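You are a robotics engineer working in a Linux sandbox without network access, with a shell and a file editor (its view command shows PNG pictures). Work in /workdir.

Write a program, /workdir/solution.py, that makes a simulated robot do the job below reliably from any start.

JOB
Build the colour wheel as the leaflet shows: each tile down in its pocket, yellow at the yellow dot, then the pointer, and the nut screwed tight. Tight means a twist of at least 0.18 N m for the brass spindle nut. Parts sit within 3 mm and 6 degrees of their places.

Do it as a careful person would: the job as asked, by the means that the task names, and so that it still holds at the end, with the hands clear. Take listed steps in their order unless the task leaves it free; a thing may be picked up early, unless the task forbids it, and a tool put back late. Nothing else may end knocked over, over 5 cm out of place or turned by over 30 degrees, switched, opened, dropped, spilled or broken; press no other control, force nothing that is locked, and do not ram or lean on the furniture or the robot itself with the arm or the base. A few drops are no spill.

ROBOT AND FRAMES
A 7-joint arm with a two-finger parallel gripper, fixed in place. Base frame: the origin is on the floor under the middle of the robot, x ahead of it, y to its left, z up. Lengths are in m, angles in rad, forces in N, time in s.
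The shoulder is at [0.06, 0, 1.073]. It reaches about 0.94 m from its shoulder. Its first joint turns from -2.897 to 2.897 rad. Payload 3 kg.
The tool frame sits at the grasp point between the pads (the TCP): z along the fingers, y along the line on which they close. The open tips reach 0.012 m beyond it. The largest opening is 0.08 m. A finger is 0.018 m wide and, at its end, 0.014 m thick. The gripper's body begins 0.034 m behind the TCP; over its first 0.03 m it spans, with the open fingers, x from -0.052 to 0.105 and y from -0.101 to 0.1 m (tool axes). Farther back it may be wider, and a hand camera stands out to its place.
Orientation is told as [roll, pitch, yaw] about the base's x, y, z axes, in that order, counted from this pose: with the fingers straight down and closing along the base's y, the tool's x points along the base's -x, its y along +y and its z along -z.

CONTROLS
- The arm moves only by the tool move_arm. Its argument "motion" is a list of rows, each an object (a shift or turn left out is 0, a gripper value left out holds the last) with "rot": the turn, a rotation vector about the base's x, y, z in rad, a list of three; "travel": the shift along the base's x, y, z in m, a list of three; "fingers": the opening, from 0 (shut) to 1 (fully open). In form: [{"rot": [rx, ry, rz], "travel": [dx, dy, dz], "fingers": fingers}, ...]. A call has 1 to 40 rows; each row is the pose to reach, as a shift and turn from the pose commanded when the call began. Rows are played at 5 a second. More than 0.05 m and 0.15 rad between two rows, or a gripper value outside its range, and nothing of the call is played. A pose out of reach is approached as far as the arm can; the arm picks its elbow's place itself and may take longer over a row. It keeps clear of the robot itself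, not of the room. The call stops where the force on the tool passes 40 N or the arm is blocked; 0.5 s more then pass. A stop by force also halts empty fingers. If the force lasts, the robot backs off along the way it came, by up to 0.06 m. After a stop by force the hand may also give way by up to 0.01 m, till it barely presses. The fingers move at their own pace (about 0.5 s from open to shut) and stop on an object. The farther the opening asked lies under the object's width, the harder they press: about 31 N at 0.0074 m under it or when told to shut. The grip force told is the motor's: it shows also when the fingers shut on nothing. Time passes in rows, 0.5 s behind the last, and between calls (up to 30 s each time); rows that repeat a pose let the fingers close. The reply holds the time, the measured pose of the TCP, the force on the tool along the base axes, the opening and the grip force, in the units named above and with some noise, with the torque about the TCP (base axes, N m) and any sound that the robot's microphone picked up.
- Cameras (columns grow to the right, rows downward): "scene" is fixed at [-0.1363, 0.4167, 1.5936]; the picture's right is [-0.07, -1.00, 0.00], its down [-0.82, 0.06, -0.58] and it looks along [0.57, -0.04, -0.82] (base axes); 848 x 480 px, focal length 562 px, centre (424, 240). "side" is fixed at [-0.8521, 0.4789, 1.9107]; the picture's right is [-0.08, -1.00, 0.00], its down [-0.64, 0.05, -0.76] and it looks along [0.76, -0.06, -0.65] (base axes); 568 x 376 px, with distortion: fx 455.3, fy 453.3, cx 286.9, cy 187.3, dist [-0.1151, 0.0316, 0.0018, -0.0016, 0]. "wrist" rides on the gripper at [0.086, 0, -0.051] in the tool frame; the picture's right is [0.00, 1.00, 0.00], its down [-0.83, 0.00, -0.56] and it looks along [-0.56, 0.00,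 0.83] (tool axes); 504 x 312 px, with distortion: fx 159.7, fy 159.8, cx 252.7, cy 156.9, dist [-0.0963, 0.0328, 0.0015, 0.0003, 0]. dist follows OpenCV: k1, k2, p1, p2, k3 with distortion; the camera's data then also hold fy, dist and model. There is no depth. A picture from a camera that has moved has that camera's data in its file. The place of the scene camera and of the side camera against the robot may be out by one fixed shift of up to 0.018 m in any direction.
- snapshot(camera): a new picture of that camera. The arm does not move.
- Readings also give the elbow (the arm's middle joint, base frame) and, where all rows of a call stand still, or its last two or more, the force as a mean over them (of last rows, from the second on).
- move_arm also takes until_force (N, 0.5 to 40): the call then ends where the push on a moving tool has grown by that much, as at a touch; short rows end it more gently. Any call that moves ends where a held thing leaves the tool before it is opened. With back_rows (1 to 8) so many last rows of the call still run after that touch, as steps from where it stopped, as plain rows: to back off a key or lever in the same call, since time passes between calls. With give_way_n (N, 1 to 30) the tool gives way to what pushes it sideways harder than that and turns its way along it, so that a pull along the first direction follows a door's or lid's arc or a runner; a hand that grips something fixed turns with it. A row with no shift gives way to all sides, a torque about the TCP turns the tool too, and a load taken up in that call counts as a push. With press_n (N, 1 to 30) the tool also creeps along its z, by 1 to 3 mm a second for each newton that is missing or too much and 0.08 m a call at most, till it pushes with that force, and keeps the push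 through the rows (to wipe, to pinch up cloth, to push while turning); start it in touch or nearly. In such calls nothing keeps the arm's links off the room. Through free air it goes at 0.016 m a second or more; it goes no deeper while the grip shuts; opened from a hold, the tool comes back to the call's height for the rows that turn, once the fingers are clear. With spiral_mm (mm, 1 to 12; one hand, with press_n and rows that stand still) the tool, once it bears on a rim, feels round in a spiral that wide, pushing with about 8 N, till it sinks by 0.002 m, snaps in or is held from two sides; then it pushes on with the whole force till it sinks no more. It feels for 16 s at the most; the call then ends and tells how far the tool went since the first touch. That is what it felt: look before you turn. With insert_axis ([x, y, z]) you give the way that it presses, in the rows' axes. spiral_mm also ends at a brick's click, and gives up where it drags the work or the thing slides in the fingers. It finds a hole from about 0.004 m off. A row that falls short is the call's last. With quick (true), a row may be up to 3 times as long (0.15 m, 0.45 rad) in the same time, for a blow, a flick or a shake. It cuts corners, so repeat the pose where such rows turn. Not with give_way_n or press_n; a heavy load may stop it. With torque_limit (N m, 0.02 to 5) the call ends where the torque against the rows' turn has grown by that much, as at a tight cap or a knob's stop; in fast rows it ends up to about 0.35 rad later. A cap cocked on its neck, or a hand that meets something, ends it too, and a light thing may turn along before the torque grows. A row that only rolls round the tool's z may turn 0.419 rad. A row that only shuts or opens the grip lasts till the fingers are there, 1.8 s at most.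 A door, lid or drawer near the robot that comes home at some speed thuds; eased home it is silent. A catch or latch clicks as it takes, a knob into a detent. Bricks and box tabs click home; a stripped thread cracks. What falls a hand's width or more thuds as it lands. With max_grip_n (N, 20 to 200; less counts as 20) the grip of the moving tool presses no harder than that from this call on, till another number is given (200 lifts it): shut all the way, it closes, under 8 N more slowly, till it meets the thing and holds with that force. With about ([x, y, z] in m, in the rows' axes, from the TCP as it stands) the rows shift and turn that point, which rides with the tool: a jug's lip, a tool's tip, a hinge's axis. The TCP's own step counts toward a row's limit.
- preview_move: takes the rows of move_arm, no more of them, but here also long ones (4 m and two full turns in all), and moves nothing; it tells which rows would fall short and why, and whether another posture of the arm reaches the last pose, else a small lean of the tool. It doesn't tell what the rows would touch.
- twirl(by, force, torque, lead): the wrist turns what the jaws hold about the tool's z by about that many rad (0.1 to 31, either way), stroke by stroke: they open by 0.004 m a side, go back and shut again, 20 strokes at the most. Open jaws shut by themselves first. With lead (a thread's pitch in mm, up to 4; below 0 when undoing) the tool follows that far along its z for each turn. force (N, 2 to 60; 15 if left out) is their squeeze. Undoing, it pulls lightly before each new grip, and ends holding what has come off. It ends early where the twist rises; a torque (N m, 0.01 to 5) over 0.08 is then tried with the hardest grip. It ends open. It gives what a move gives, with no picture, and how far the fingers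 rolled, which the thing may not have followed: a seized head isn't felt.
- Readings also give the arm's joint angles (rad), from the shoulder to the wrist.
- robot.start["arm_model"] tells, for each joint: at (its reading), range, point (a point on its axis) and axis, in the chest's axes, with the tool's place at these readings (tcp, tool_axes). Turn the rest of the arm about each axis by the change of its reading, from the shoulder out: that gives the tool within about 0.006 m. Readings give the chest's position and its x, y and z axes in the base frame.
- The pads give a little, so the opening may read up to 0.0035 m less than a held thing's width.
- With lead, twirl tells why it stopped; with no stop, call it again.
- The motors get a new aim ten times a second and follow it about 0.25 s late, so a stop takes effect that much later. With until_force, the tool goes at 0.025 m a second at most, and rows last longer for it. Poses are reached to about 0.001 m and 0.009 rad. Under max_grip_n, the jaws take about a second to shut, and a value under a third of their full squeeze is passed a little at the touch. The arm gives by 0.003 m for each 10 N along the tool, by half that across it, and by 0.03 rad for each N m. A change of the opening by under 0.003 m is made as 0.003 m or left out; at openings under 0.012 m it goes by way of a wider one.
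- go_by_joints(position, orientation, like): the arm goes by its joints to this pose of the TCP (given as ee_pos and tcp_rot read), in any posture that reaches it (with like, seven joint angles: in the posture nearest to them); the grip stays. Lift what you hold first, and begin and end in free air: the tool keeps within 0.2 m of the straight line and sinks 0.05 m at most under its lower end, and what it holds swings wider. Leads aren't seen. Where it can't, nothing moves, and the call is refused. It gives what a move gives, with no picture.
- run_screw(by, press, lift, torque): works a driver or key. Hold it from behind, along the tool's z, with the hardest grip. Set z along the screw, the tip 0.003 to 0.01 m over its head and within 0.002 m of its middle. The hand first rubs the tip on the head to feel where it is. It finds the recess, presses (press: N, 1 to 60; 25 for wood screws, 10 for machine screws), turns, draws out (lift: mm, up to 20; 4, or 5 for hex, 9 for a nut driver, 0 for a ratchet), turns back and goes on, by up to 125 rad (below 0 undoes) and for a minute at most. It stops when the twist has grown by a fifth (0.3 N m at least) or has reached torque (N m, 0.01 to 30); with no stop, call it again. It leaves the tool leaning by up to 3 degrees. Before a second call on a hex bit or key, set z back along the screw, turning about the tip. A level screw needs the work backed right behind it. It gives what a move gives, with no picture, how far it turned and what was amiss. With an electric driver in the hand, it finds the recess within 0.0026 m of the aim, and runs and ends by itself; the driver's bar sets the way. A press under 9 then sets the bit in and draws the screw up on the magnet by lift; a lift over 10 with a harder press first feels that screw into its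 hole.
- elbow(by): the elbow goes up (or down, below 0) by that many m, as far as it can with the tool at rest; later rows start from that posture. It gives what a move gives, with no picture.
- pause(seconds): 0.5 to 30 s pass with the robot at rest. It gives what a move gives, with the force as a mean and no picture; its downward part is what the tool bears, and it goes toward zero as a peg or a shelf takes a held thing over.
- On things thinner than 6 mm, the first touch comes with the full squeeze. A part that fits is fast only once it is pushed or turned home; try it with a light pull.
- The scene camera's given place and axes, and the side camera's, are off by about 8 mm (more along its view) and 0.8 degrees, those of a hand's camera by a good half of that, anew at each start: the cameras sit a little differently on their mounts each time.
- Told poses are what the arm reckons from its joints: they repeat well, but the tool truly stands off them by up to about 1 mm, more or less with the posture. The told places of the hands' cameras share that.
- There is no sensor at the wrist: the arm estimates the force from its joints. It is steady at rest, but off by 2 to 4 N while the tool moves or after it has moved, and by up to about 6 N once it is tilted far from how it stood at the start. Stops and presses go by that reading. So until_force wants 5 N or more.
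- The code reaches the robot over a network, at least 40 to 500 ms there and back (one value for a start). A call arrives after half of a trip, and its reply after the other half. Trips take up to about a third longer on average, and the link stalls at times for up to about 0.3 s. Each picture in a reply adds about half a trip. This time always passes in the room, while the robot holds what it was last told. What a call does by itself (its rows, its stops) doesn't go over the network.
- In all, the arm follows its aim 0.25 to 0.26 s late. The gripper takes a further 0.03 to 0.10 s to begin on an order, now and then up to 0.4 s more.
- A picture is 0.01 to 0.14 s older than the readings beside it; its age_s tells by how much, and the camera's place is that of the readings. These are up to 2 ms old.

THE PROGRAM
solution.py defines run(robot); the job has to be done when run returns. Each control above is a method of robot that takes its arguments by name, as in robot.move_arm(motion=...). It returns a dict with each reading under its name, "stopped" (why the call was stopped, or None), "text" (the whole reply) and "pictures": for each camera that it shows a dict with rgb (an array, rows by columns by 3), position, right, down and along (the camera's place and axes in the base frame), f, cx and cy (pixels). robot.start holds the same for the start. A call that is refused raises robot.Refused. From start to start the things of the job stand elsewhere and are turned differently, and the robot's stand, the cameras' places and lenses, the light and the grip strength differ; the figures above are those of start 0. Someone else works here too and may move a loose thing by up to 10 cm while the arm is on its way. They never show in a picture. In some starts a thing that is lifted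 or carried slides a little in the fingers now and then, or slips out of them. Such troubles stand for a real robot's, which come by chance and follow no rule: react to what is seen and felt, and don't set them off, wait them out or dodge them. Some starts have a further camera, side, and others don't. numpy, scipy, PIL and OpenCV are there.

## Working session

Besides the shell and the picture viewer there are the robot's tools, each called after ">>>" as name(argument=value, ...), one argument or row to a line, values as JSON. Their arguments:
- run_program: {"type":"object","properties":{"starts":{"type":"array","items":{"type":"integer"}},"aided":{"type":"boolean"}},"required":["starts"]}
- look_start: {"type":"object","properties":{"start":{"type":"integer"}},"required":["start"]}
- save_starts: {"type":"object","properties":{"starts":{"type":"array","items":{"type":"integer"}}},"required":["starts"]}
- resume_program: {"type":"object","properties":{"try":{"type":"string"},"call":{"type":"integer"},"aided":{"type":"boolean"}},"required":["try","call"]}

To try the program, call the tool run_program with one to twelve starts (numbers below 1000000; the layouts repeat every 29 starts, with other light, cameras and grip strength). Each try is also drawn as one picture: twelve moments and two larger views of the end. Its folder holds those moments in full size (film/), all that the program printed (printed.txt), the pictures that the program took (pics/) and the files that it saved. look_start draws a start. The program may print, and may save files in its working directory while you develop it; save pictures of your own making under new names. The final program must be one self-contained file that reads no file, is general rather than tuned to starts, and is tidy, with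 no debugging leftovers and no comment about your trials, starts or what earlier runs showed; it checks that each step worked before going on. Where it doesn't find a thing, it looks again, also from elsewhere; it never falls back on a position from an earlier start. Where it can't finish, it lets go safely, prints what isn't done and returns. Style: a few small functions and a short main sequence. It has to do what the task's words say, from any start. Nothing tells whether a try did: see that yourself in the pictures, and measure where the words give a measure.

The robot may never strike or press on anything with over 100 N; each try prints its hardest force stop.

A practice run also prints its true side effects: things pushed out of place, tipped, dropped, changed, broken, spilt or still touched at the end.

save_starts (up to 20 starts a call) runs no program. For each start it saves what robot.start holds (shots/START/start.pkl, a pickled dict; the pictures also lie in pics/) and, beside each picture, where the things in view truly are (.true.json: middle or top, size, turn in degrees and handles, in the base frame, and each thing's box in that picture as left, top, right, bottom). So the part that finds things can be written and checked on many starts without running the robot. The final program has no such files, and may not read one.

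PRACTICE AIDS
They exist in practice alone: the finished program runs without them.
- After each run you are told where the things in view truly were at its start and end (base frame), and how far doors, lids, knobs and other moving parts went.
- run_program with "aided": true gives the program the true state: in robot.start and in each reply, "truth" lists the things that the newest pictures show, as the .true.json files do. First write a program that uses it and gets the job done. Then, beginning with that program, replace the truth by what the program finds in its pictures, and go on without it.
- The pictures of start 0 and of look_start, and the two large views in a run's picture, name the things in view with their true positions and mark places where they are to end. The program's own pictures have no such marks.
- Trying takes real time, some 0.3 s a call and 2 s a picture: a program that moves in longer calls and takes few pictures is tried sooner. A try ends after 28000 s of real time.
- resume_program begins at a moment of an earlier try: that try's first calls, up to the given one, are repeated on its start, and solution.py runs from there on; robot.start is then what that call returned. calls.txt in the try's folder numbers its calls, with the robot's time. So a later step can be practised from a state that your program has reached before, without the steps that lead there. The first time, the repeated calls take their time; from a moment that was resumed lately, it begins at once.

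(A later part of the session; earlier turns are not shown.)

```bash
cd /workdir && ls && wc -l src/*.py && cat src/a_geometry.py
```

```text
askew0.pkl
askew1.pkl
cal0.npy
cal1.npy
cal_0.pkl
cal_21.pkl
cal_22.pkl
cal_26.pkl
cases.py
colours.pkl
contacts.py
dev.py
dl.sh
e1.py
e10.py
e11.py
e12.py
e13.py
e14.py
e15.py
e16.py
e2.py
e3.py
e4.py
e5.py
e6.py
e7.py
e8.py
e9.py
ed.py
edge.py
exp1.py
exp2.py
exp3.py
exp_head.py
final.py
final_v19.py
frames.pkl
geo.py
home.npy
knobs.pkl
lg.sh
lib.py
mk.sh
mkres.py
o0.txt
o1.txt
o2.txt
pics
pointer_views.pkl
room21.pkl
runs
sheet.py
shots
sm.sh
solution.py
src
src_v19
src_v23
start0
t1.py
t10.py
t100.py
t101.py
t11.py
t12.py
t13.py
t14.py
t15.py
t16.py
t17.py
t18.py
t19.py
t2.py
t20.py
t21.py
t22.py
t23.py
t24.py
t25.py
t26.py
t27.py
t28.py
t29.py
t3.py
t30.py
t31.py
t32.py
t33.py
t4.py
t40.py
t41.py
t42.py
t43.py
t44.py
t45.py
t46.py
t47.py
t48.py
t49.py
t5.py
t50.py
t51.py
t52.py
t53.py
t54.py
t55.py
t56.py
t57.py
t58.py
t59.py
t6.py
t60.py
t61.py
t62.py
t63.py
t64.py
t65.py
t66.py
t67.py
t68.py
t69.py
t7.py
t70.py
t71.py
t72.py
t73.py
t74.py
t75.py
t76.py
t77.py
t78.py
t79.py
t8.py
t80.py
t81.py
t82.py
t83.py
t84.py
t85.py
t86.py
t87.py
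t88.py
t89.py
t9.py
t90.py
t91.py
t92.py
t93.py
t94.py
t95.py
t96.py
t97.py
t98.py
t99.py
v
   236 src/a_geometry.py
   262 src/b_vision.py
   198 src/c_arm.py
   351 src/d_bench.py
   256 src/e_plan.py
   369 src/f_work.py
     2 src/x_resume.py
    40 src/y_exp.py
    35 src/y_inject.py
    98 src/z_debug.py
  1847 total
"""Builds the colour wheel: kites, triangles, ring tiles, then the pointer and the nut.

Things are found by matching their outlines in the pictures and are then measured by fitting
their edges. Poses are 4x4 matrices. A stance is the tool's [x, y, z, roll, pitch, yaw], with
the yaw unwrapped so that it also tells how far the wrist is wound.
"""
import itertools
from dataclasses import dataclass, field

import cv2
import numpy as np
from scipy.ndimage import binary_erosion, gaussian_filter, label
from scipy.optimize import linear_sum_assignment
from scipy.spatial import Delaunay, cKDTree
from scipy.spatial.transform import Rotation

MM = 0.001
DEG = np.pi / 180
UP = np.array([0.0, 0.0, 1.0])
BENCH_HEIGHT = 0.74  # a first guess only: the hand camera measures it


class Trouble(Exception):
    """A step did not work out."""


# ---------------------------------------------------------------- geometry

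def frame(x=0.0, y=0.0, z=0.0, roll=0.0, pitch=0.0, yaw=0.0):
    pose = np.eye(4)
    pose[:3, :3] = Rotation.from_euler("xyz", [roll, pitch, yaw]).as_matrix()
    pose[:3, 3] = x, y, z
    return pose


def apply(pose, points):
    return points @ pose[:3, :3].T + pose[:3, 3]


def inverse(pose):
    return np.linalg.inv(pose)


def heading(pose):
    return np.arctan2(pose[1, 0], pose[0, 0])


def tilt(pose):
    return np.arccos(np.clip(pose[2, 2], -1, 1))


def wrap(angle, period=2 * np.pi):
    return (angle + period / 2) % period - period / 2


def distance(a, b):
    """The horizontal distance between two poses."""
    return np.linalg.norm(a[:2, 3] - b[:2, 3])


def unit(vectors):
    return vectors / (np.linalg.norm(vectors, axis=-1, keepdims=True) + 1e-12)


def turned(outline, angle):
    return outline @ frame(yaw=angle)[:2, :2].T


def polygon(radius, sides=24, phase=0.0):
    angles = phase + np.arange(sides) * 2 * np.pi / sides
    return radius * np.c_[np.cos(angles), np.sin(angles)]


def mirrored(*corners_mm):
    """The anticlockwise outline whose left half has these corners."""
    half = np.array(corners_mm, float) * MM
    return np.r_[half * [1, -1], half[::-1][half[::-1, 1] > 0]]


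def side_lines(outline):
    """Outward normals and offsets of the sides of an anticlockwise outline."""
    along = np.roll(outline, -1, 0) - outline
    normals = unit(np.c_[along[:, 1], -along[:, 0]])
    return normals, (normals * outline).sum(1)


def inset(outline, margin):
    normals, offsets = side_lines(outline)
    return np.array([np.linalg.solve(normals[[i - 1, i]], offsets[[i - 1, i]] - margin)
                     for i in range(len(outline))])


def rim(outline, z, rise=0.0, wall=False, spacing=2 * MM):
    """Edge samples round an outline: rows of point, face normal, face height and wall flag.

    The face runs `rise` up from the edge. A wall is a pocket's side: it looks inward and is dark.
    """
    rows = []
    for start, end, normal in zip(outline, np.roll(outline, -1, 0), side_lines(outline)[0]):
        count = max(1, int(np.linalg.norm(end - start) / spacing) - 1)
        for share in np.arange(1, count + 1) / (count + 1):
            rows.append([*(start + share * (end - start)), z, *(-normal if wall else normal), 0, rise, wall])
    return np.array(rows)


class Prism:
    """An upright convex solid."""

    def __init__(self, outline, low, high):
        self.outline, self.low, self.high = outline, low, high
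        normals, offsets = side_lines(outline)
        self.normals = np.r_[np.c_[normals, np.zeros(len(outline))], [UP, -UP]]
        self.offsets = np.r_[offsets, high, -low]
        self.corners = np.array([[x, y, z] for x, y in outline for z in (low, high)])

    def edges(self):
        height = self.high - self.low
        return np.r_[rim(self.outline, self.high, -height), rim(self.outline, self.low, height)]

    def hides(self, points, eye, margin=-0.05 * MM):
        """Which lines of sight from the points to the eye pass through the solid."""
        room = self.offsets + margin - points @ self.normals.T
        rate = (eye - points) @ self.normals.T + 1e-12
        enter = np.where(rate < 0, room / rate, 0).max(1)
        leave = np.where(rate > 0, room / rate, 1).min(1)
        return np.maximum(enter, 0) < leave


# ---------------------------------------------------------------- the kit

TILE_TOP, KNOB_TOP, TILE_PLAY = 12 * MM, 27.8 * MM, 0.7 * MM
TRAY_RADIUS, TRAY_TOP, POCKET_FLOOR = 120.7 * MM, 29.2 * MM, 22.2 * MM
SPINDLE_SHOULDER, SPINDLE_TOP = 53.6 * MM, 81 * MM
HUB_TOP, NUT_TOP, THREAD_LENGTH, THREAD_PITCH_MM = 16.6 * MM, 15.6 * MM, 7.3 * MM, 1.25

# Each pocket as it lies along the tray's x axis, and how far out its tile's knob stands.
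POCKETS = {"kite": (mirrored((9.4, 13.4), (18.3, 28.8), (62.6, 3.2)), 30.3 * MM),
           "triangle": (mirrored((36.9, 45.6), (43.0, 45.6), (69.4, 0)), 48.5 * MM),
           "ring": (mirrored((72.4, 17.9), (109.0, 27.7), (112.1, 9.7)), 93.3 * MM)}

# Colour: its hue, and its place on the wheel in degrees anticlockwise from the yellow dot.
COLOURS = {"yellow": (56, 0), "lime": (81, 30), "green": (131, 60), "teal": (181, 90),
           "blue": (216, 120), "indigo": (243, 150), "violet": (277, 180), "magenta": (326, 210),
           "red": (359, 240), "vermilion": (8, 270), "orange": (22, 300), "amber": (38, 330)}
BRASS_HUE, WOOD_HUE = 40, 35
PRIMARIES, SECONDARIES = ("yellow", "red", "blue"), ("orange", "violet", "green")
TERTIARIES = ("amber", "vermilion", "magenta", "indigo", "teal", "lime")


@dataclass(eq=False)
class Shape:
    """A kind of thing, with its origin on the bench under its knob or hole."""
    kind: str
    solids: list
    edges: np.ndarray
    key: np.ndarray  # the edge samples at one height by which it is recognised from above
    symmetry: int = 1
    flats: int = 0  # the faces of what the fingers hold; 0 if that is round
    grip_width: float = 0.0
    grip_height: float = KNOB_TOP

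    def corners(self):
        return np.vstack([solid.corners for solid in self.solids])


def tile_shape(kind, square_knob=False):
    pocket, knob_radius = POCKETS[kind]
    body = Prism(inset(pocket, TILE_PLAY) - [knob_radius, 0], 1.7 * MM, TILE_TOP)
    knob = Prism(polygon(8.4 * MM, 4, 45 * DEG) if square_knob else polygon(6.7 * MM, 16), TILE_TOP, KNOB_TOP)
    return Shape(kind, [body, knob], np.r_[body.edges(), knob.edges()], rim(body.outline, TILE_TOP),
                 flats=4 if square_knob else 0, grip_width=(11.4 if square_knob else 12.7) * MM,
                 grip_height=(29 if kind == "kite" else 27) * MM)  # over a kite the hand has to clear the spindle


def pointer_shape():
    hub = Prism(polygon(10.9 * MM), 0, HUB_TOP)
    arm = mirrored((9.5, 5.9), (40, 5.9), (54.6, 0))
    arms = [Prism(turned(arm, k * 120 * DEG), 0.8 * MM, 3 * MM) for k in range(3)]
    key = np.vstack([rim(a.outline, a.high) for a in arms])
    key = key[np.hypot(key[:, 0], key[:, 1]) > 14 * MM]
    edges = np.vstack([hub.edges(), key, rim(polygon(4.3 * MM, 12), HUB_TOP)])
    return Shape("pointer", [hub, *arms], edges, key, 3, 0, 20.5 * MM, 18 * MM)


def nut_shape():
    body = Prism(polygon(15.05 * MM, 12, 15 * DEG), 4.7 * MM, NUT_TOP)
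    hole = rim(polygon(4.1 * MM, 12), NUT_TOP)
    return Shape("nut", [body], np.r_[body.edges(), hole], np.r_[rim(body.outline, NUT_TOP), hole],
                 12, 12, 28.4 * MM, 17 * MM)


def tray_shape(open_pockets):
    """The tray with the walls of the given pockets, each a kind and an angle."""
    depth, outer = TRAY_TOP - POCKET_FLOOR, rim(polygon(TRAY_RADIUS, 120), TRAY_TOP, spacing=4 * MM)
    edges = [outer]
    for kind, angle in open_pockets:
        outline = turned(POCKETS[kind][0], angle)
        edges += [rim(outline, TRAY_TOP, -depth, True, 4 * MM), rim(outline, POCKET_FLOOR, depth, True, 4 * MM)]
    if not open_pockets:  # only its tiles show how a full tray is turned
        ring = inset(POCKETS["ring"][0], TILE_PLAY)
        edges += [rim(turned(ring, k * 30 * DEG), POCKET_FLOOR + TILE_TOP, spacing=6 * MM) for k in range(12)]
    edges = np.vstack(edges)
    spindle = [Prism(polygon(6.5 * MM, 12), TRAY_TOP, SPINDLE_SHOULDER),
               Prism(polygon(4 * MM, 12), SPINDLE_SHOULDER, SPINDLE_TOP)]
    return Shape("tray", spindle, edges, edges[edges[:, 2] == TRAY_TOP], 3)


@dataclass(eq=False)
class Part:
    name: str
    shape: Shape
    seat: np.ndarray  # where it belongs, in the tray's frame
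    step: int  # the step of the leaflet that adds it
    hue: float = None  # as the kit has it at first, then as it looks in this light
    pose: np.ndarray = None  # where it was last seen or felt
    lost: bool = True  # whether it has to be looked for
    seated: bool = False
    attempts: int = 0
    sought: list = field(default_factory=list)  # the poses round which it was looked for
    tried: list = field(default_factory=list)  # the yaws of the grasps that were tried on it


def parts_list():
    """All parts, in the leaflet's order."""
    groups = [("kite", PRIMARIES), ("triangle", SECONDARIES),
              ("ring", PRIMARIES + SECONDARIES), ("ring", TERTIARIES)]
    parts = []
    for step, (kind, colours) in enumerate(groups):
        shape = tile_shape(kind, colours == TERTIARIES)
        for colour in colours:
            hue, angle = COLOURS[colour]
            seat = frame(yaw=angle * DEG) @ frame(POCKETS[kind][1], 0, POCKET_FLOOR)
            parts.append(Part(f"{colour} {kind} tile", shape, seat, step, hue))
    return parts + [Part("pointer", pointer_shape(), frame(z=SPINDLE_SHOULDER), 4),
                    Part("nut", nut_shape(), frame(z=SPINDLE_SHOULDER + HUB_TOP), 5, BRASS_HUE)]
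```

```bash
cd /workdir && cat src/b_vision.py src/c_arm.py
```

```text
# ---------------------------------------------------------------- pictures

GAMMA = 2.2  # edges are located in linear light, where blur does not shift them
LOW_THING = 45 * MM  # the hand's body passes over things that are lower than this


class View:
    """One picture with its camera. `mount` corrects the told pose of that camera."""

    def __init__(self, picture, mount=np.eye(4), tool=None, opening=0.0):
        self.rgb, self.tool = picture["rgb"], tool
        self.focus = np.array([picture["f"], picture.get("fy", picture["f"])])
        self.centre = np.array([picture["cx"], picture["cy"]])
        self.lens = np.asarray(picture.get("dist", np.zeros(5)), float)
        self.told = np.eye(4)
        axes = np.c_[picture["right"], picture["down"], picture["along"]]
        self.told[:3, :3], self.told[:3, 3] = Rotation.from_matrix(axes).as_matrix(), picture["position"]
        self.remount(mount)
        self.smooth = cv2.GaussianBlur(cv2.cvtColor(self.rgb.astype(np.float32), cv2.COLOR_RGB2YCrCb), (0, 0), 0.5)
        self.light = cv2.GaussianBlur((self.rgb.astype(np.float32) / 255) ** GAMMA, (0, 0), 0.5)
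        self.opening = opening

    def remount(self, mount):
        self.mount, self.pose = mount, self.told @ mount
        self.eye = self.pose[:3, 3]
        self.unblocked = None

    def project(self, points):
        local = (points - self.eye) @ self.pose[:3, :3]
        depth = np.maximum(local[..., 2], 1e-4)
        x, y = np.clip(local[..., 0] / depth, -2.5, 2.5), np.clip(local[..., 1] / depth, -2.5, 2.5)
        k1, k2, p1, p2, k3 = self.lens
        r2 = x * x + y * y
        gain = 1 + r2 * (k1 + r2 * (k2 + r2 * k3))
        return self.centre + self.focus * np.stack([x * gain + 2 * p1 * x * y + p2 * (r2 + 2 * x * x),
                                                    y * gain + 2 * p2 * x * y + p1 * (r2 + 2 * y * y)], -1)

    def shows(self, pixels):
        """Which pixels lie in the picture and beside the fingers."""
        if self.unblocked is None:
            self.unblocked = np.pad(np.ones(np.subtract(self.rgb.shape[:2], 8), np.uint8), 4)
            for piece in [] if self.tool is None else finger_pieces(self.opening):
                hull = cv2.convexHull(self.project(apply(self.tool, piece)).round().astype(np.int32))
                cv2.fillConvexPoly(self.unblocked, hull, 0)
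            self.unblocked = cv2.erode(self.unblocked, np.ones((5, 5), np.uint8))
        index = np.clip(pixels.round().astype(int), 0, np.array(self.rgb.shape[1::-1]) - 1)
        return self.unblocked[index[..., 1], index[..., 0]] > 0


def finger_pieces(opening):
    """The corners of convex pieces that cover the hand, in the tool frame."""
    cuts = [(12, 9, 0, 14), (-8, 9, 0, 16), (-26, 11, 5, 27), (-40, 11, 0, 28)]  # z, half x, inner and outer y
    yield np.array(list(itertools.product((-24, 24), (-102, 102), (-33, -50)))) * MM
    for side, pair in itertools.product((-1, 1), zip(cuts, cuts[1:])):
        yield np.array([[x * MM, side * (opening / 2 + y * MM), z * MM]
                        for z, half, inner, outer in pair for x in (-half, half) for y in (inner, outer)])


def sample(image, pixels, method=cv2.INTER_LINEAR):
    pixels = pixels.astype(np.float32)
    return cv2.remap(image, pixels[..., 0], pixels[..., 1], method, borderMode=cv2.BORDER_REPLICATE)


def in_sight(view, shape, pose, points, blockers=()):
    """Which of a thing's points are hidden neither by itself, the fingers nor the blockers."""
    world = apply(pose, points)
    clear = view.shows(view.project(world))
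    for solid in shape.solids:
        clear &= ~solid.hides(points, apply(inverse(pose), view.eye))
    for other, other_pose in blockers:
        local = inverse(other_pose)
        for solid in other.solids:
            clear &= ~solid.hides(apply(local, world), apply(local, view.eye), 0.8 * MM)
    return clear


def find_edges(view, shape, pose, reach, blockers):
    """For the visible edge samples: their points, image normals, the picture's edges and their weights."""
    edges = shape.edges[in_sight(view, shape, pose, shape.edges[:, :3], blockers)]
    points, faces, rise, wall = edges[:, :3], edges[:, 3:6], edges[:, 6], edges[:, 7] > 0
    pixels = view.project(apply(pose, points))
    along = unit(view.project(apply(pose, points + 0.1 * MM * np.cross(UP, faces))) - pixels)
    normals = np.c_[-along[:, 1], along[:, 0]]
    width = ((view.project(apply(pose, points + rise[:, None] * UP)) - pixels) * normals).sum(1)
    facing = ((apply(inverse(pose), view.eye) - points) * faces).sum(1) > 0
    thin = facing & (abs(width) < np.where(wall, 2.5, 3))
    keep = np.where(wall, facing & ~thin, ~(thin & (rise < 0)))
    if not keep.any():
        return points[keep], normals[keep], pixels[keep], width[keep]
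    # The two edges of a thin dark side blur into one, which lies nearer to the one with more contrast.
    beyond = np.c_[width + 2 * np.sign(width), -2 * np.sign(width)]
    top, ground = sample(view.light, pixels[:, None] + beyond[..., None] * normals[:, None]).transpose(1, 0, 2)
    share = np.clip((top * (top - ground)).sum(1) / (((top - ground) ** 2).sum(1) + 1e-4), 0, 1)
    points = points + np.outer(thin * share * rise, UP)
    points, along, normals, width, wall = (a[keep] for a in (points, along, normals, width, wall))
    pixels = view.project(apply(pose, points))
    steps = np.arange(-reach - 1, reach + 1.01, 0.25)
    across = pixels[:, None] + steps[:, None] * normals[:, None]
    profile = sum(sample(view.light, across + k * along[:, None], cv2.INTER_CUBIC) for k in (-0.8, 0, 0.8)) / 3
    gain = 255 / GAMMA * (abs(profile.mean(1, keepdims=True)) + 0.005) ** (1 / GAMMA - 1)
    slope, steps = gain * (profile[:, 4:] - profile[:, :-4]), steps[3:-3]
    strength = np.where(wall[:, None], -slope.mean(2) * np.sign(width)[:, None], np.sqrt((slope ** 2).mean(2)))
    before, middle, after = strength[:, :-2], strength[:, 1:-1], strength[:, 2:]
    score = ((middle >= before) & (middle > after)) * middle * np.exp(-0.5 * (steps / reach) ** 2)
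    best = np.arange(len(points)), score.argmax(1)
    bend = np.minimum(before[best] - 2 * middle[best] + after[best], -1e-6)
    offset = steps[best[1]] + np.clip(0.125 * (before[best] - after[best]) / bend, -0.25, 0.25)
    return points, normals, pixels + offset[:, None] * normals, np.clip((score[best] - 2.5) / 6, 0, 1)


def fit(shape, pose, views, slack, reaches=(3, 2, 1.5, 1.2), blockers=(), pivot=None, mount_slack=None):
    """Moves a shape till its edges lie on the pictures' edges. Returns the pose and the share that agrees.

    `slack` is how far the pose may plausibly be off, as x, y, z, roll, pitch, yaw in its own frame
    or in that of `pivot`. With `mount_slack`, the camera's mount is fitted too and the views are corrected.
    """
    pivot = pose if pivot is None else pivot
    local, mount = inverse(pivot) @ pose, views[0].mount
    slack = np.r_[slack, np.zeros(6) if mount_slack is None else mount_slack]
    free, change = np.flatnonzero(slack), np.zeros(12)

    def misses(trial):
        moved = pivot @ frame(*trial[:6]) @ local
        if mount_slack is not None:
            remounted = mount @ frame(*trial[6:])
            for view in views:
                view.remount(remounted)
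        return np.concatenate([((view.project(apply(moved, points)) - edge) * normals).sum(1)
                               for view, (points, normals, edge, _) in zip(views, seen)])

    for reach in reaches:
        seen = [find_edges(view, shape, pivot @ frame(*change[:6]) @ local, reach, blockers) for view in views]
        found = np.concatenate([s[3] for s in seen])
        if np.count_nonzero(found) < 12:
            return pose, 0.0
        slopes = np.array([misses(change + 1e-5 * np.eye(12)[i]) for i in free]).T
        miss, step = misses(change), np.zeros(len(free))
        slopes = (slopes - miss[:, None]) / 1e-5
        for scale in reach * np.array([1, 0.6, 0.4, 0.3, 0.25, 0.25]):
            weights = found / (1 + ((miss + slopes @ step) / scale) ** 2) / (2 * scale) ** 2
            step = -np.linalg.solve((slopes.T * weights) @ slopes + np.diag(slack[free] ** -2.0),
                                    (slopes.T * weights) @ miss + change[free] / slack[free] ** 2)
        change[free] += step
        miss = misses(change)
    return pivot @ frame(*change[:6]) @ local, np.average((found > 0) & (abs(miss) < 0.6), weights=1 + found)


def refit(shape, pose, views, slack, **options):
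    """Fits a shape that should be at a pose, and prefers the nearest edges unless farther ones agree better."""
    near, far = (fit(shape, pose, views, slack, reaches, **options) for reaches in ((2, 1.5, 1.2), (5, 3, 2, 1.5, 1.2)))
    return far if far[1] > near[1] + 0.05 else near


def square_grid(plane, half, cell, z=0.0):
    """Points on a square round a frame's z axis; rows run along its y and columns along its x."""
    x, y = np.meshgrid(*[np.arange(-half, half + cell / 2, cell)] * 2)
    return apply(plane, np.dstack([x, y, np.full_like(x, z)]))


def edge_directions(views, grid):
    """The pictures' edges as they would lie on the grid, each as a vector at twice its angle."""
    total, weight = 0, 1e-6
    for view in views:
        pixels = view.project(grid)
        image = cv2.GaussianBlur(sample(view.smooth, pixels), (0, 0), 0.7)
        slope = cv2.Sobel(image, -1, 1, 0) + 1j * cv2.Sobel(image, -1, 0, 1)
        doubled = (slope ** 2).sum(2)
        sight = view.eye - grid
        worth = view.shows(pixels) * (sight[..., 2] / (sight ** 2).sum(2)) ** 3
        total, weight = total + worth * doubled / (abs(doubled) + 30 ** 2), weight + worth
    return total / weight


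def match(shape, views, plane, half, cell=2 * MM, count=1, step=7.5 * DEG):
    """The `count` poses at which a shape standing on a plane best matches the edges, with their scores."""
    size = int(np.hypot(*shape.key[:, :2].T).max() / cell) + 2
    field = edge_directions(views, square_grid(plane, half + size * cell, cell, shape.key[0, 2]))
    parts = [np.ascontiguousarray(p, np.float32) for p in (field.real, field.imag)]
    best = best_yaw = 0
    for yaw in np.arange(0, 2 * np.pi / shape.symmetry - 1e-6, step):
        cells = (turned(shape.key[:, :2], yaw) / cell).round().astype(int) + size
        kernel = np.zeros((2 * size + 1, 2 * size + 1), complex)
        np.add.at(kernel, (cells[:, 1], cells[:, 0]), ((shape.key[:, 3] + 1j * shape.key[:, 4]) * np.exp(1j * yaw)) ** 2)
        score = (cv2.filter2D(parts[0], -1, kernel.real) + cv2.filter2D(parts[1], -1, kernel.imag)) / len(cells)
        best_yaw, best = np.where(score > best, yaw, best_yaw), np.maximum(score, best)
    best, best_yaw, found = best[size:-size, size:-size].copy(), best_yaw[size:-size, size:-size], []
    for _ in range(count):
        row, column = map(int, np.unravel_index(best.argmax(), best.shape))
        found.append((plane @ frame(column * cell - half, row * cell - half, yaw=best_yaw[row, column]), best[row, column]))
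        cv2.circle(best, (column, row), int(22 * MM / cell), 0, -1)
    return found


def colour_at(views, shape, pose, points):
    """Hue, saturation and value of some points of a thing, from the pixels and views with the least glare."""
    patches = [sample(view.rgb, view.project(apply(pose, points))[None])[0][in_sight(view, shape, pose, points)]
               for view in views]
    unclipped = [patch[patch.max(1) < 250] for patch in patches]
    colours = ([np.median(patch, 0) for patch in unclipped if len(patch) >= 4]
               or [np.median(patch, 0) for patch in patches if len(patch) >= 4] or [np.zeros(3)])
    colours.sort(key=lambda rgb: rgb.min() / (rgb.max() + 1))
    rgb = np.median(colours[:(len(colours) + 1) // 2], 0)
    return cv2.cvtColor(np.float32([[rgb / 255]]), cv2.COLOR_RGB2HSV)[0, 0].astype(float)


def body_colour(views, shape, pose):
    body = shape.solids[0]
    faces = [rim(inset(body.outline, 3 * MM), z) for z in (body.low, body.high)]
    if shape.kind in POCKETS:  # a knob's sides are shaded where a tile's top is overexposed
        faces += [rim(shape.solids[1].outline, z * MM) for z in (14, 18, 22)]
    return colour_at(views, shape, pose, np.vstack(faces)[:, :3])


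def silhouette(view, shape, pose):
    """A mask of the pixels that a thing covers."""
    mask = np.zeros(view.rgb.shape[:2], np.uint8)
    for solid in shape.solids:
        hull = cv2.convexHull((16 * view.project(apply(pose, solid.corners))).astype(np.int32))
        cv2.fillConvexPoly(mask, hull, 1, shift=4)
    return mask


def stereo(first, second, bench, cell=2.5 * MM):
    """Points that stand above the bench, from two pictures taken at one height."""
    base = second.eye - first.eye
    grid = square_grid(frame(*first.eye[:2], bench, yaw=np.arctan2(base[1], base[0])), 0.7, cell)
    pixels = [view.project(grid) for view in (first, second)]
    shown = [view.shows(p).astype(np.uint8) for view, p in zip((first, second), pixels)]
    left, right = [np.pad(sample(view.rgb, p) * s[..., None], ((0, 0), (128, 32), (0, 0)))
                   for view, p, s in zip((first, second), pixels, shown)]
    matcher = cv2.StereoSGBM_create(-32, 160, 5, P1=300, P2=2400, disp12MaxDiff=1, uniquenessRatio=15,
                                    speckleWindowSize=30, speckleRange=2, mode=cv2.STEREO_SGBM_MODE_HH)
    shift = matcher.compute(left, right)[:, 128:-32] / 16
    inner = [cv2.erode(s, np.ones((7, 7), np.uint8), borderValue=0) > 0 for s in shown]
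    rows, columns = np.nonzero(inner[0] & (shift > 1))
    shift = shift[rows, columns]
    share = (shift * cell / (np.linalg.norm(base) + shift * cell))[:, None]
    points = grid[rows, columns] * (1 - share) + first.eye * share
    return points[inner[1][rows, np.maximum(columns - shift.round().astype(int), 0)] & (points[:, 2] > bench + 20 * MM)]


def standing_things(rows_of_views, bench):
    """The points above the bench on which several pairs of pictures agree."""
    clouds = [stereo(*pair, bench) for views in rows_of_views for pair in zip(views, views[1:])]
    points = np.vstack(clouds)
    votes = sum(np.isfinite(cKDTree(cloud).query(points, distance_upper_bound=5 * MM)[0]) for cloud in clouds)
    return points[votes >= np.where(points[:, 2] > bench + LOW_THING, 2, 3)]


def shell(points, bench, cell=6 * MM):
    """Points on the top and the sides of the solid that the given points and all below them form."""
    if not len(points):
        return points
    origin = np.r_[np.floor(points[:, :2].min(0) / cell) * cell, bench]
    index = ((points - origin) / cell).round().astype(int)
    counts = np.zeros(index.max(0) + 1)
    np.add.at(counts, tuple(index.T), 1)
    clusters = label(counts >= 2, np.ones((3, 3, 3)))[0]
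    counts *= (clusters > 0) & (np.bincount(clusters.ravel())[clusters] >= 80)  # small clusters are mismatches
    solid = np.cumsum(counts[..., ::-1], 2)[..., ::-1] >= 4
    return origin + cell * np.argwhere(solid & ~binary_erosion(solid) & (np.arange(solid.shape[2]) * cell > 20 * MM))


# ---------------------------------------------------------------- the arm

SHOULDER = np.array([0.06, 0.0, 1.073])
UPPER_ARM, FOREARM, FOREARM_BEND, WRIST_OFFSET, TOOL_LENGTH = 0.3266, 0.3928, 12.1 * DEG, 0.088, 0.207
FINGERS_DOWN = np.diag([-1.0, 1.0, -1.0, 1.0])
MAX_OPENING = 0.08
WIND_RANGE = (-1.65, 3.3)  # the tool's yaw less the arm's bearing that the last joint allows
TOUCH = 8  # N

# Boxes round the robot, each as its lowest and highest corner in mm.
HAND_BOXES = [((-22, -102, -100), (22, 102, -34)), ((-32, -102, -100), (32, 102, -55)),
              ((-52, -15, -90), (0, 15, -50)), ((0, -15, -100), (105, 15, -45)), ((-45, -90, -160), (45, 45, -100))]
WRIST_BOXES = [((-48, -46, -52), (132, 46, 82))]
FOREARM_BOXES = [((-330, -56, -55), (0, 130, 55)), ((0, 0, -45), (50, 130, 45))]


def tool_pose(stance):
    return frame(*stance) @ FINGERS_DOWN


def bearing(point):
    return np.arctan2(point[1] - SHOULDER[1], point[0] - SHOULDER[0])


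def radius(point):
    return np.linalg.norm(point[:2] - SHOULDER[:2])


def polar_stance(angle, distance_out, z, pitch, wind):
    return np.r_[SHOULDER[:2] + distance_out * np.array([np.cos(angle), np.sin(angle)]), z, 0, pitch, angle + wind]


def stance_of(tool, near_yaw=None):
    """The stance of a tool pose, wound as near to the given yaw as can be, or else within the wrist's range."""
    stance = np.r_[tool[:3, 3], Rotation.from_matrix((tool @ FINGERS_DOWN)[:3, :3]).as_euler("xyz")]
    near_yaw = bearing(stance) + np.mean(WIND_RANGE) if near_yaw is None else near_yaw
    stance[5] = near_yaw + wrap(stance[5] - near_yaw)
    return stance


def raised(stance, by):
    return stance + by * np.eye(6)[2]


def between(start, goal, step):
    """Evenly spaced stances after the start, up to the goal."""
    count = int(max(np.linalg.norm(goal[:3] - start[:3]) / step, abs(goal[3:] - start[3:]).sum() / 0.14)) + 1
    return np.linspace(start, goal, count + 1)[1:]


def links(tool):
    """The frames of the wrist and the forearm with the elbow up, and the reach that is left."""
    along, flange = tool[:3, 2], tool[:3, 3] - TOOL_LENGTH * tool[:3, 2]
    left = unit(np.cross(UP, flange - SHOULDER))
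    hinge = unit(left - along * (left @ along))
    for _ in range(3):
        centre = flange - WRIST_OFFSET * np.cross(along, hinge)
        stretch = np.linalg.norm(centre - SHOULDER)
        dip = np.arccos(min(1, (stretch ** 2 + FOREARM ** 2 - UPPER_ARM ** 2) / (2 * stretch * FOREARM)))
        forearm = Rotation.from_rotvec(left * (dip + FOREARM_BEND)).apply((centre - SHOULDER) / stretch)
        across = np.cross(forearm, along)
        hinge = unit(np.copysign(1, across @ left) * across + 0.2 * (left - along * (left @ along)))
    frames = [np.r_[np.c_[x, hinge, np.cross(x, hinge), centre], [[0, 0, 0, 1]]]
              for x in (np.cross(along, hinge), unit(forearm - hinge * (forearm @ hinge)))]
    return *frames, UPPER_ARM + FOREARM - stretch


def finger_boxes(opening):
    inner = opening / 2 / MM
    for half, thickness, back, tip in ((9, 16, -8, 12), (11, 28, -34, -8)):
        yield (-half, inner, back), (half, inner + thickness, tip)
        yield (-half, -inner - thickness, back), (half, -inner, tip)


def robot_boxes(stance, opening=None):
    """The frames of the hand, the wrist and the forearm, each with its boxes. The fingers count if they have an opening."""
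    tool = tool_pose(stance)
    fingers = [] if opening is None else list(finger_boxes(opening))
    return zip((tool, *links(tool)[:2]), (HAND_BOXES + fingers, WRIST_BOXES, FOREARM_BOXES))


def box_corners(boxes):
    return np.array([corner for box in boxes for corner in itertools.product(*zip(*box))]) * MM


def gaps(stance, points, opening, load=None):
    """How far each point lies outside the robot and its load, which is a shape and its pose in the tool frame."""
    nearest = np.full(len(points), np.inf)
    for pose, boxes in robot_boxes(stance, opening):
        local = pose[:3, :3].T @ (points[:, :3] - pose[:3, 3]).T
        for low, high in np.array(boxes)[..., None] * MM:
            beyond = np.maximum(low - local, local - high)
            nearest = np.minimum(nearest, np.sqrt((beyond.clip(0) ** 2).sum(0)) + beyond.max(0).clip(None, 0))
    for solid in load[0].solids if load else ():
        local = apply(inverse(tool_pose(stance) @ load[1]), points[:, :3])
        nearest = np.minimum(nearest, (local @ solid.normals.T - solid.offsets).max(1))
    return nearest


def lowest(stance):
    """The height of the robot's lowest corner, the fingers aside."""
    return min(apply(pose, box_corners(boxes))[:, 2].min() for pose, boxes in robot_boxes(stance))


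def reachable(stance):
    wind = stance[5] - bearing(stance)
    margin = 0.8 * abs(np.sin(stance[4]) * np.sin(wind))  # a sideways lean turns the last joint too
    return WIND_RANGE[0] + margin < wind < WIND_RANGE[1] - margin and links(tool_pose(stance))[2] > 4 * MM


class Arm:
    """Keeps the last reading and the last commanded stance."""

    def __init__(self, robot):
        self.robot, self.reading, self.mount = robot, robot.start, np.eye(4)
        self.aim = self.wound_stance()

    def wound_stance(self):
        """The measured stance, with the wrist's winding read from the last joint."""
        return stance_of(self.tool, bearing(self.reading["ee_pos"]) - self.reading["joint angles"][6])

    @property
    def tool(self):
        return tool_pose([*self.reading["ee_pos"], *self.reading["tcp_rot"]])

    @property
    def stance(self):
        return stance_of(self.tool, self.aim[5])

    @property
    def opening(self):
        return self.reading["width"]

    def call(self, control, **arguments):
        try:
            self.reading = getattr(self.robot, control)(**arguments)
        except self.robot.Refused as refusal:
            raise Trouble(f"{control} was refused ({refusal})") from refusal

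    def play(self, stances, opening=None, **options):
        """Plays stances as the rows of one call. Returns why it was stopped, if it was."""
        rows, start = [], frame(*self.aim)
        for stance in stances:
            turn = Rotation.from_matrix((frame(*stance) @ inverse(start))[:3, :3]).as_rotvec()
            rows.append({"travel": (stance[:3] - self.aim[:3]).tolist(), "rot": turn.tolist()})
            if opening is not None:
                rows[-1]["fingers"] = float(np.clip(opening / MAX_OPENING, 0, 1))
        self.call("move_arm", motion=rows, **options)
        self.aim = stances[-1].copy()
        stopped = self.reading["stopped"]
        if stopped and "row's line" in stopped:
            way = unit(self.aim[:3] - start[:3, 3])
            self.aim[:3] += way * (way @ (self.stance - self.aim)[:3])
        elif stopped or "press_n" in options:
            self.aim = self.stance
        return stopped

    def move(self, goal, opening=None, step=0.04, path=None, **options):
        """Goes to a stance, straight or by a path. Returns why it was stopped, if it was."""
        path = between(self.aim, goal, step) if path is None else path
        for leg in np.array_split(path, (len(path) + 19) // 20):
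            if self.play(leg, opening, **options):
                return self.reading["stopped"]

    def go(self, goal, opening=None, step=0.04, path=None, gently=False):
        """Moves through free air and makes sure that the tool arrives. Going gently, it stops at a touch."""
        options = {"until_force": 1.5 * TOUCH} if gently else {}
        stopped = self.move(goal, opening, step, path, **options)
        is_free = not stopped and np.linalg.norm(self.reading["force"]) < TOUCH
        if is_free and (self.elbow_swing() > 0.08 or not self.arrived(goal)):
            self.call("elbow", by=0.1)
            self.aim = self.stance
            stopped = self.move(goal, opening, step, **options)
        if stopped or not self.arrived(goal):
            self.aim = self.stance
            raise Trouble(f"the arm did not get there ({stopped or 'out of reach'})")

    def elbow_swing(self):
        """How far the elbow has strayed from the upright plane through the shoulder and the wrist."""
        return abs(unit(np.cross(UP, links(self.tool)[0][:3, 3] - SHOULDER)) @ (self.reading["elbow"] - SHOULDER))

    def arrived(self, goal):
        miss = abs(self.stance - goal)
        return miss[:3].max() < 4 * MM and miss[3:].max() < 0.04

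    def grip(self, opening):
        self.play([self.aim], opening)

    def twirl(self, by, **options):
        """Turns the nut, clockwise above 0. Returns why it was stopped, if it was."""
        self.call("twirl", by=by, lead=float(np.copysign(THREAD_PITCH_MM, by)), **options)
        self.aim = self.wound_stance()
        return self.reading["stopped"]

    def look(self):
        return View(self.robot.snapshot(camera="wrist")["pictures"]["wrist"], self.mount, self.tool, self.opening)
```

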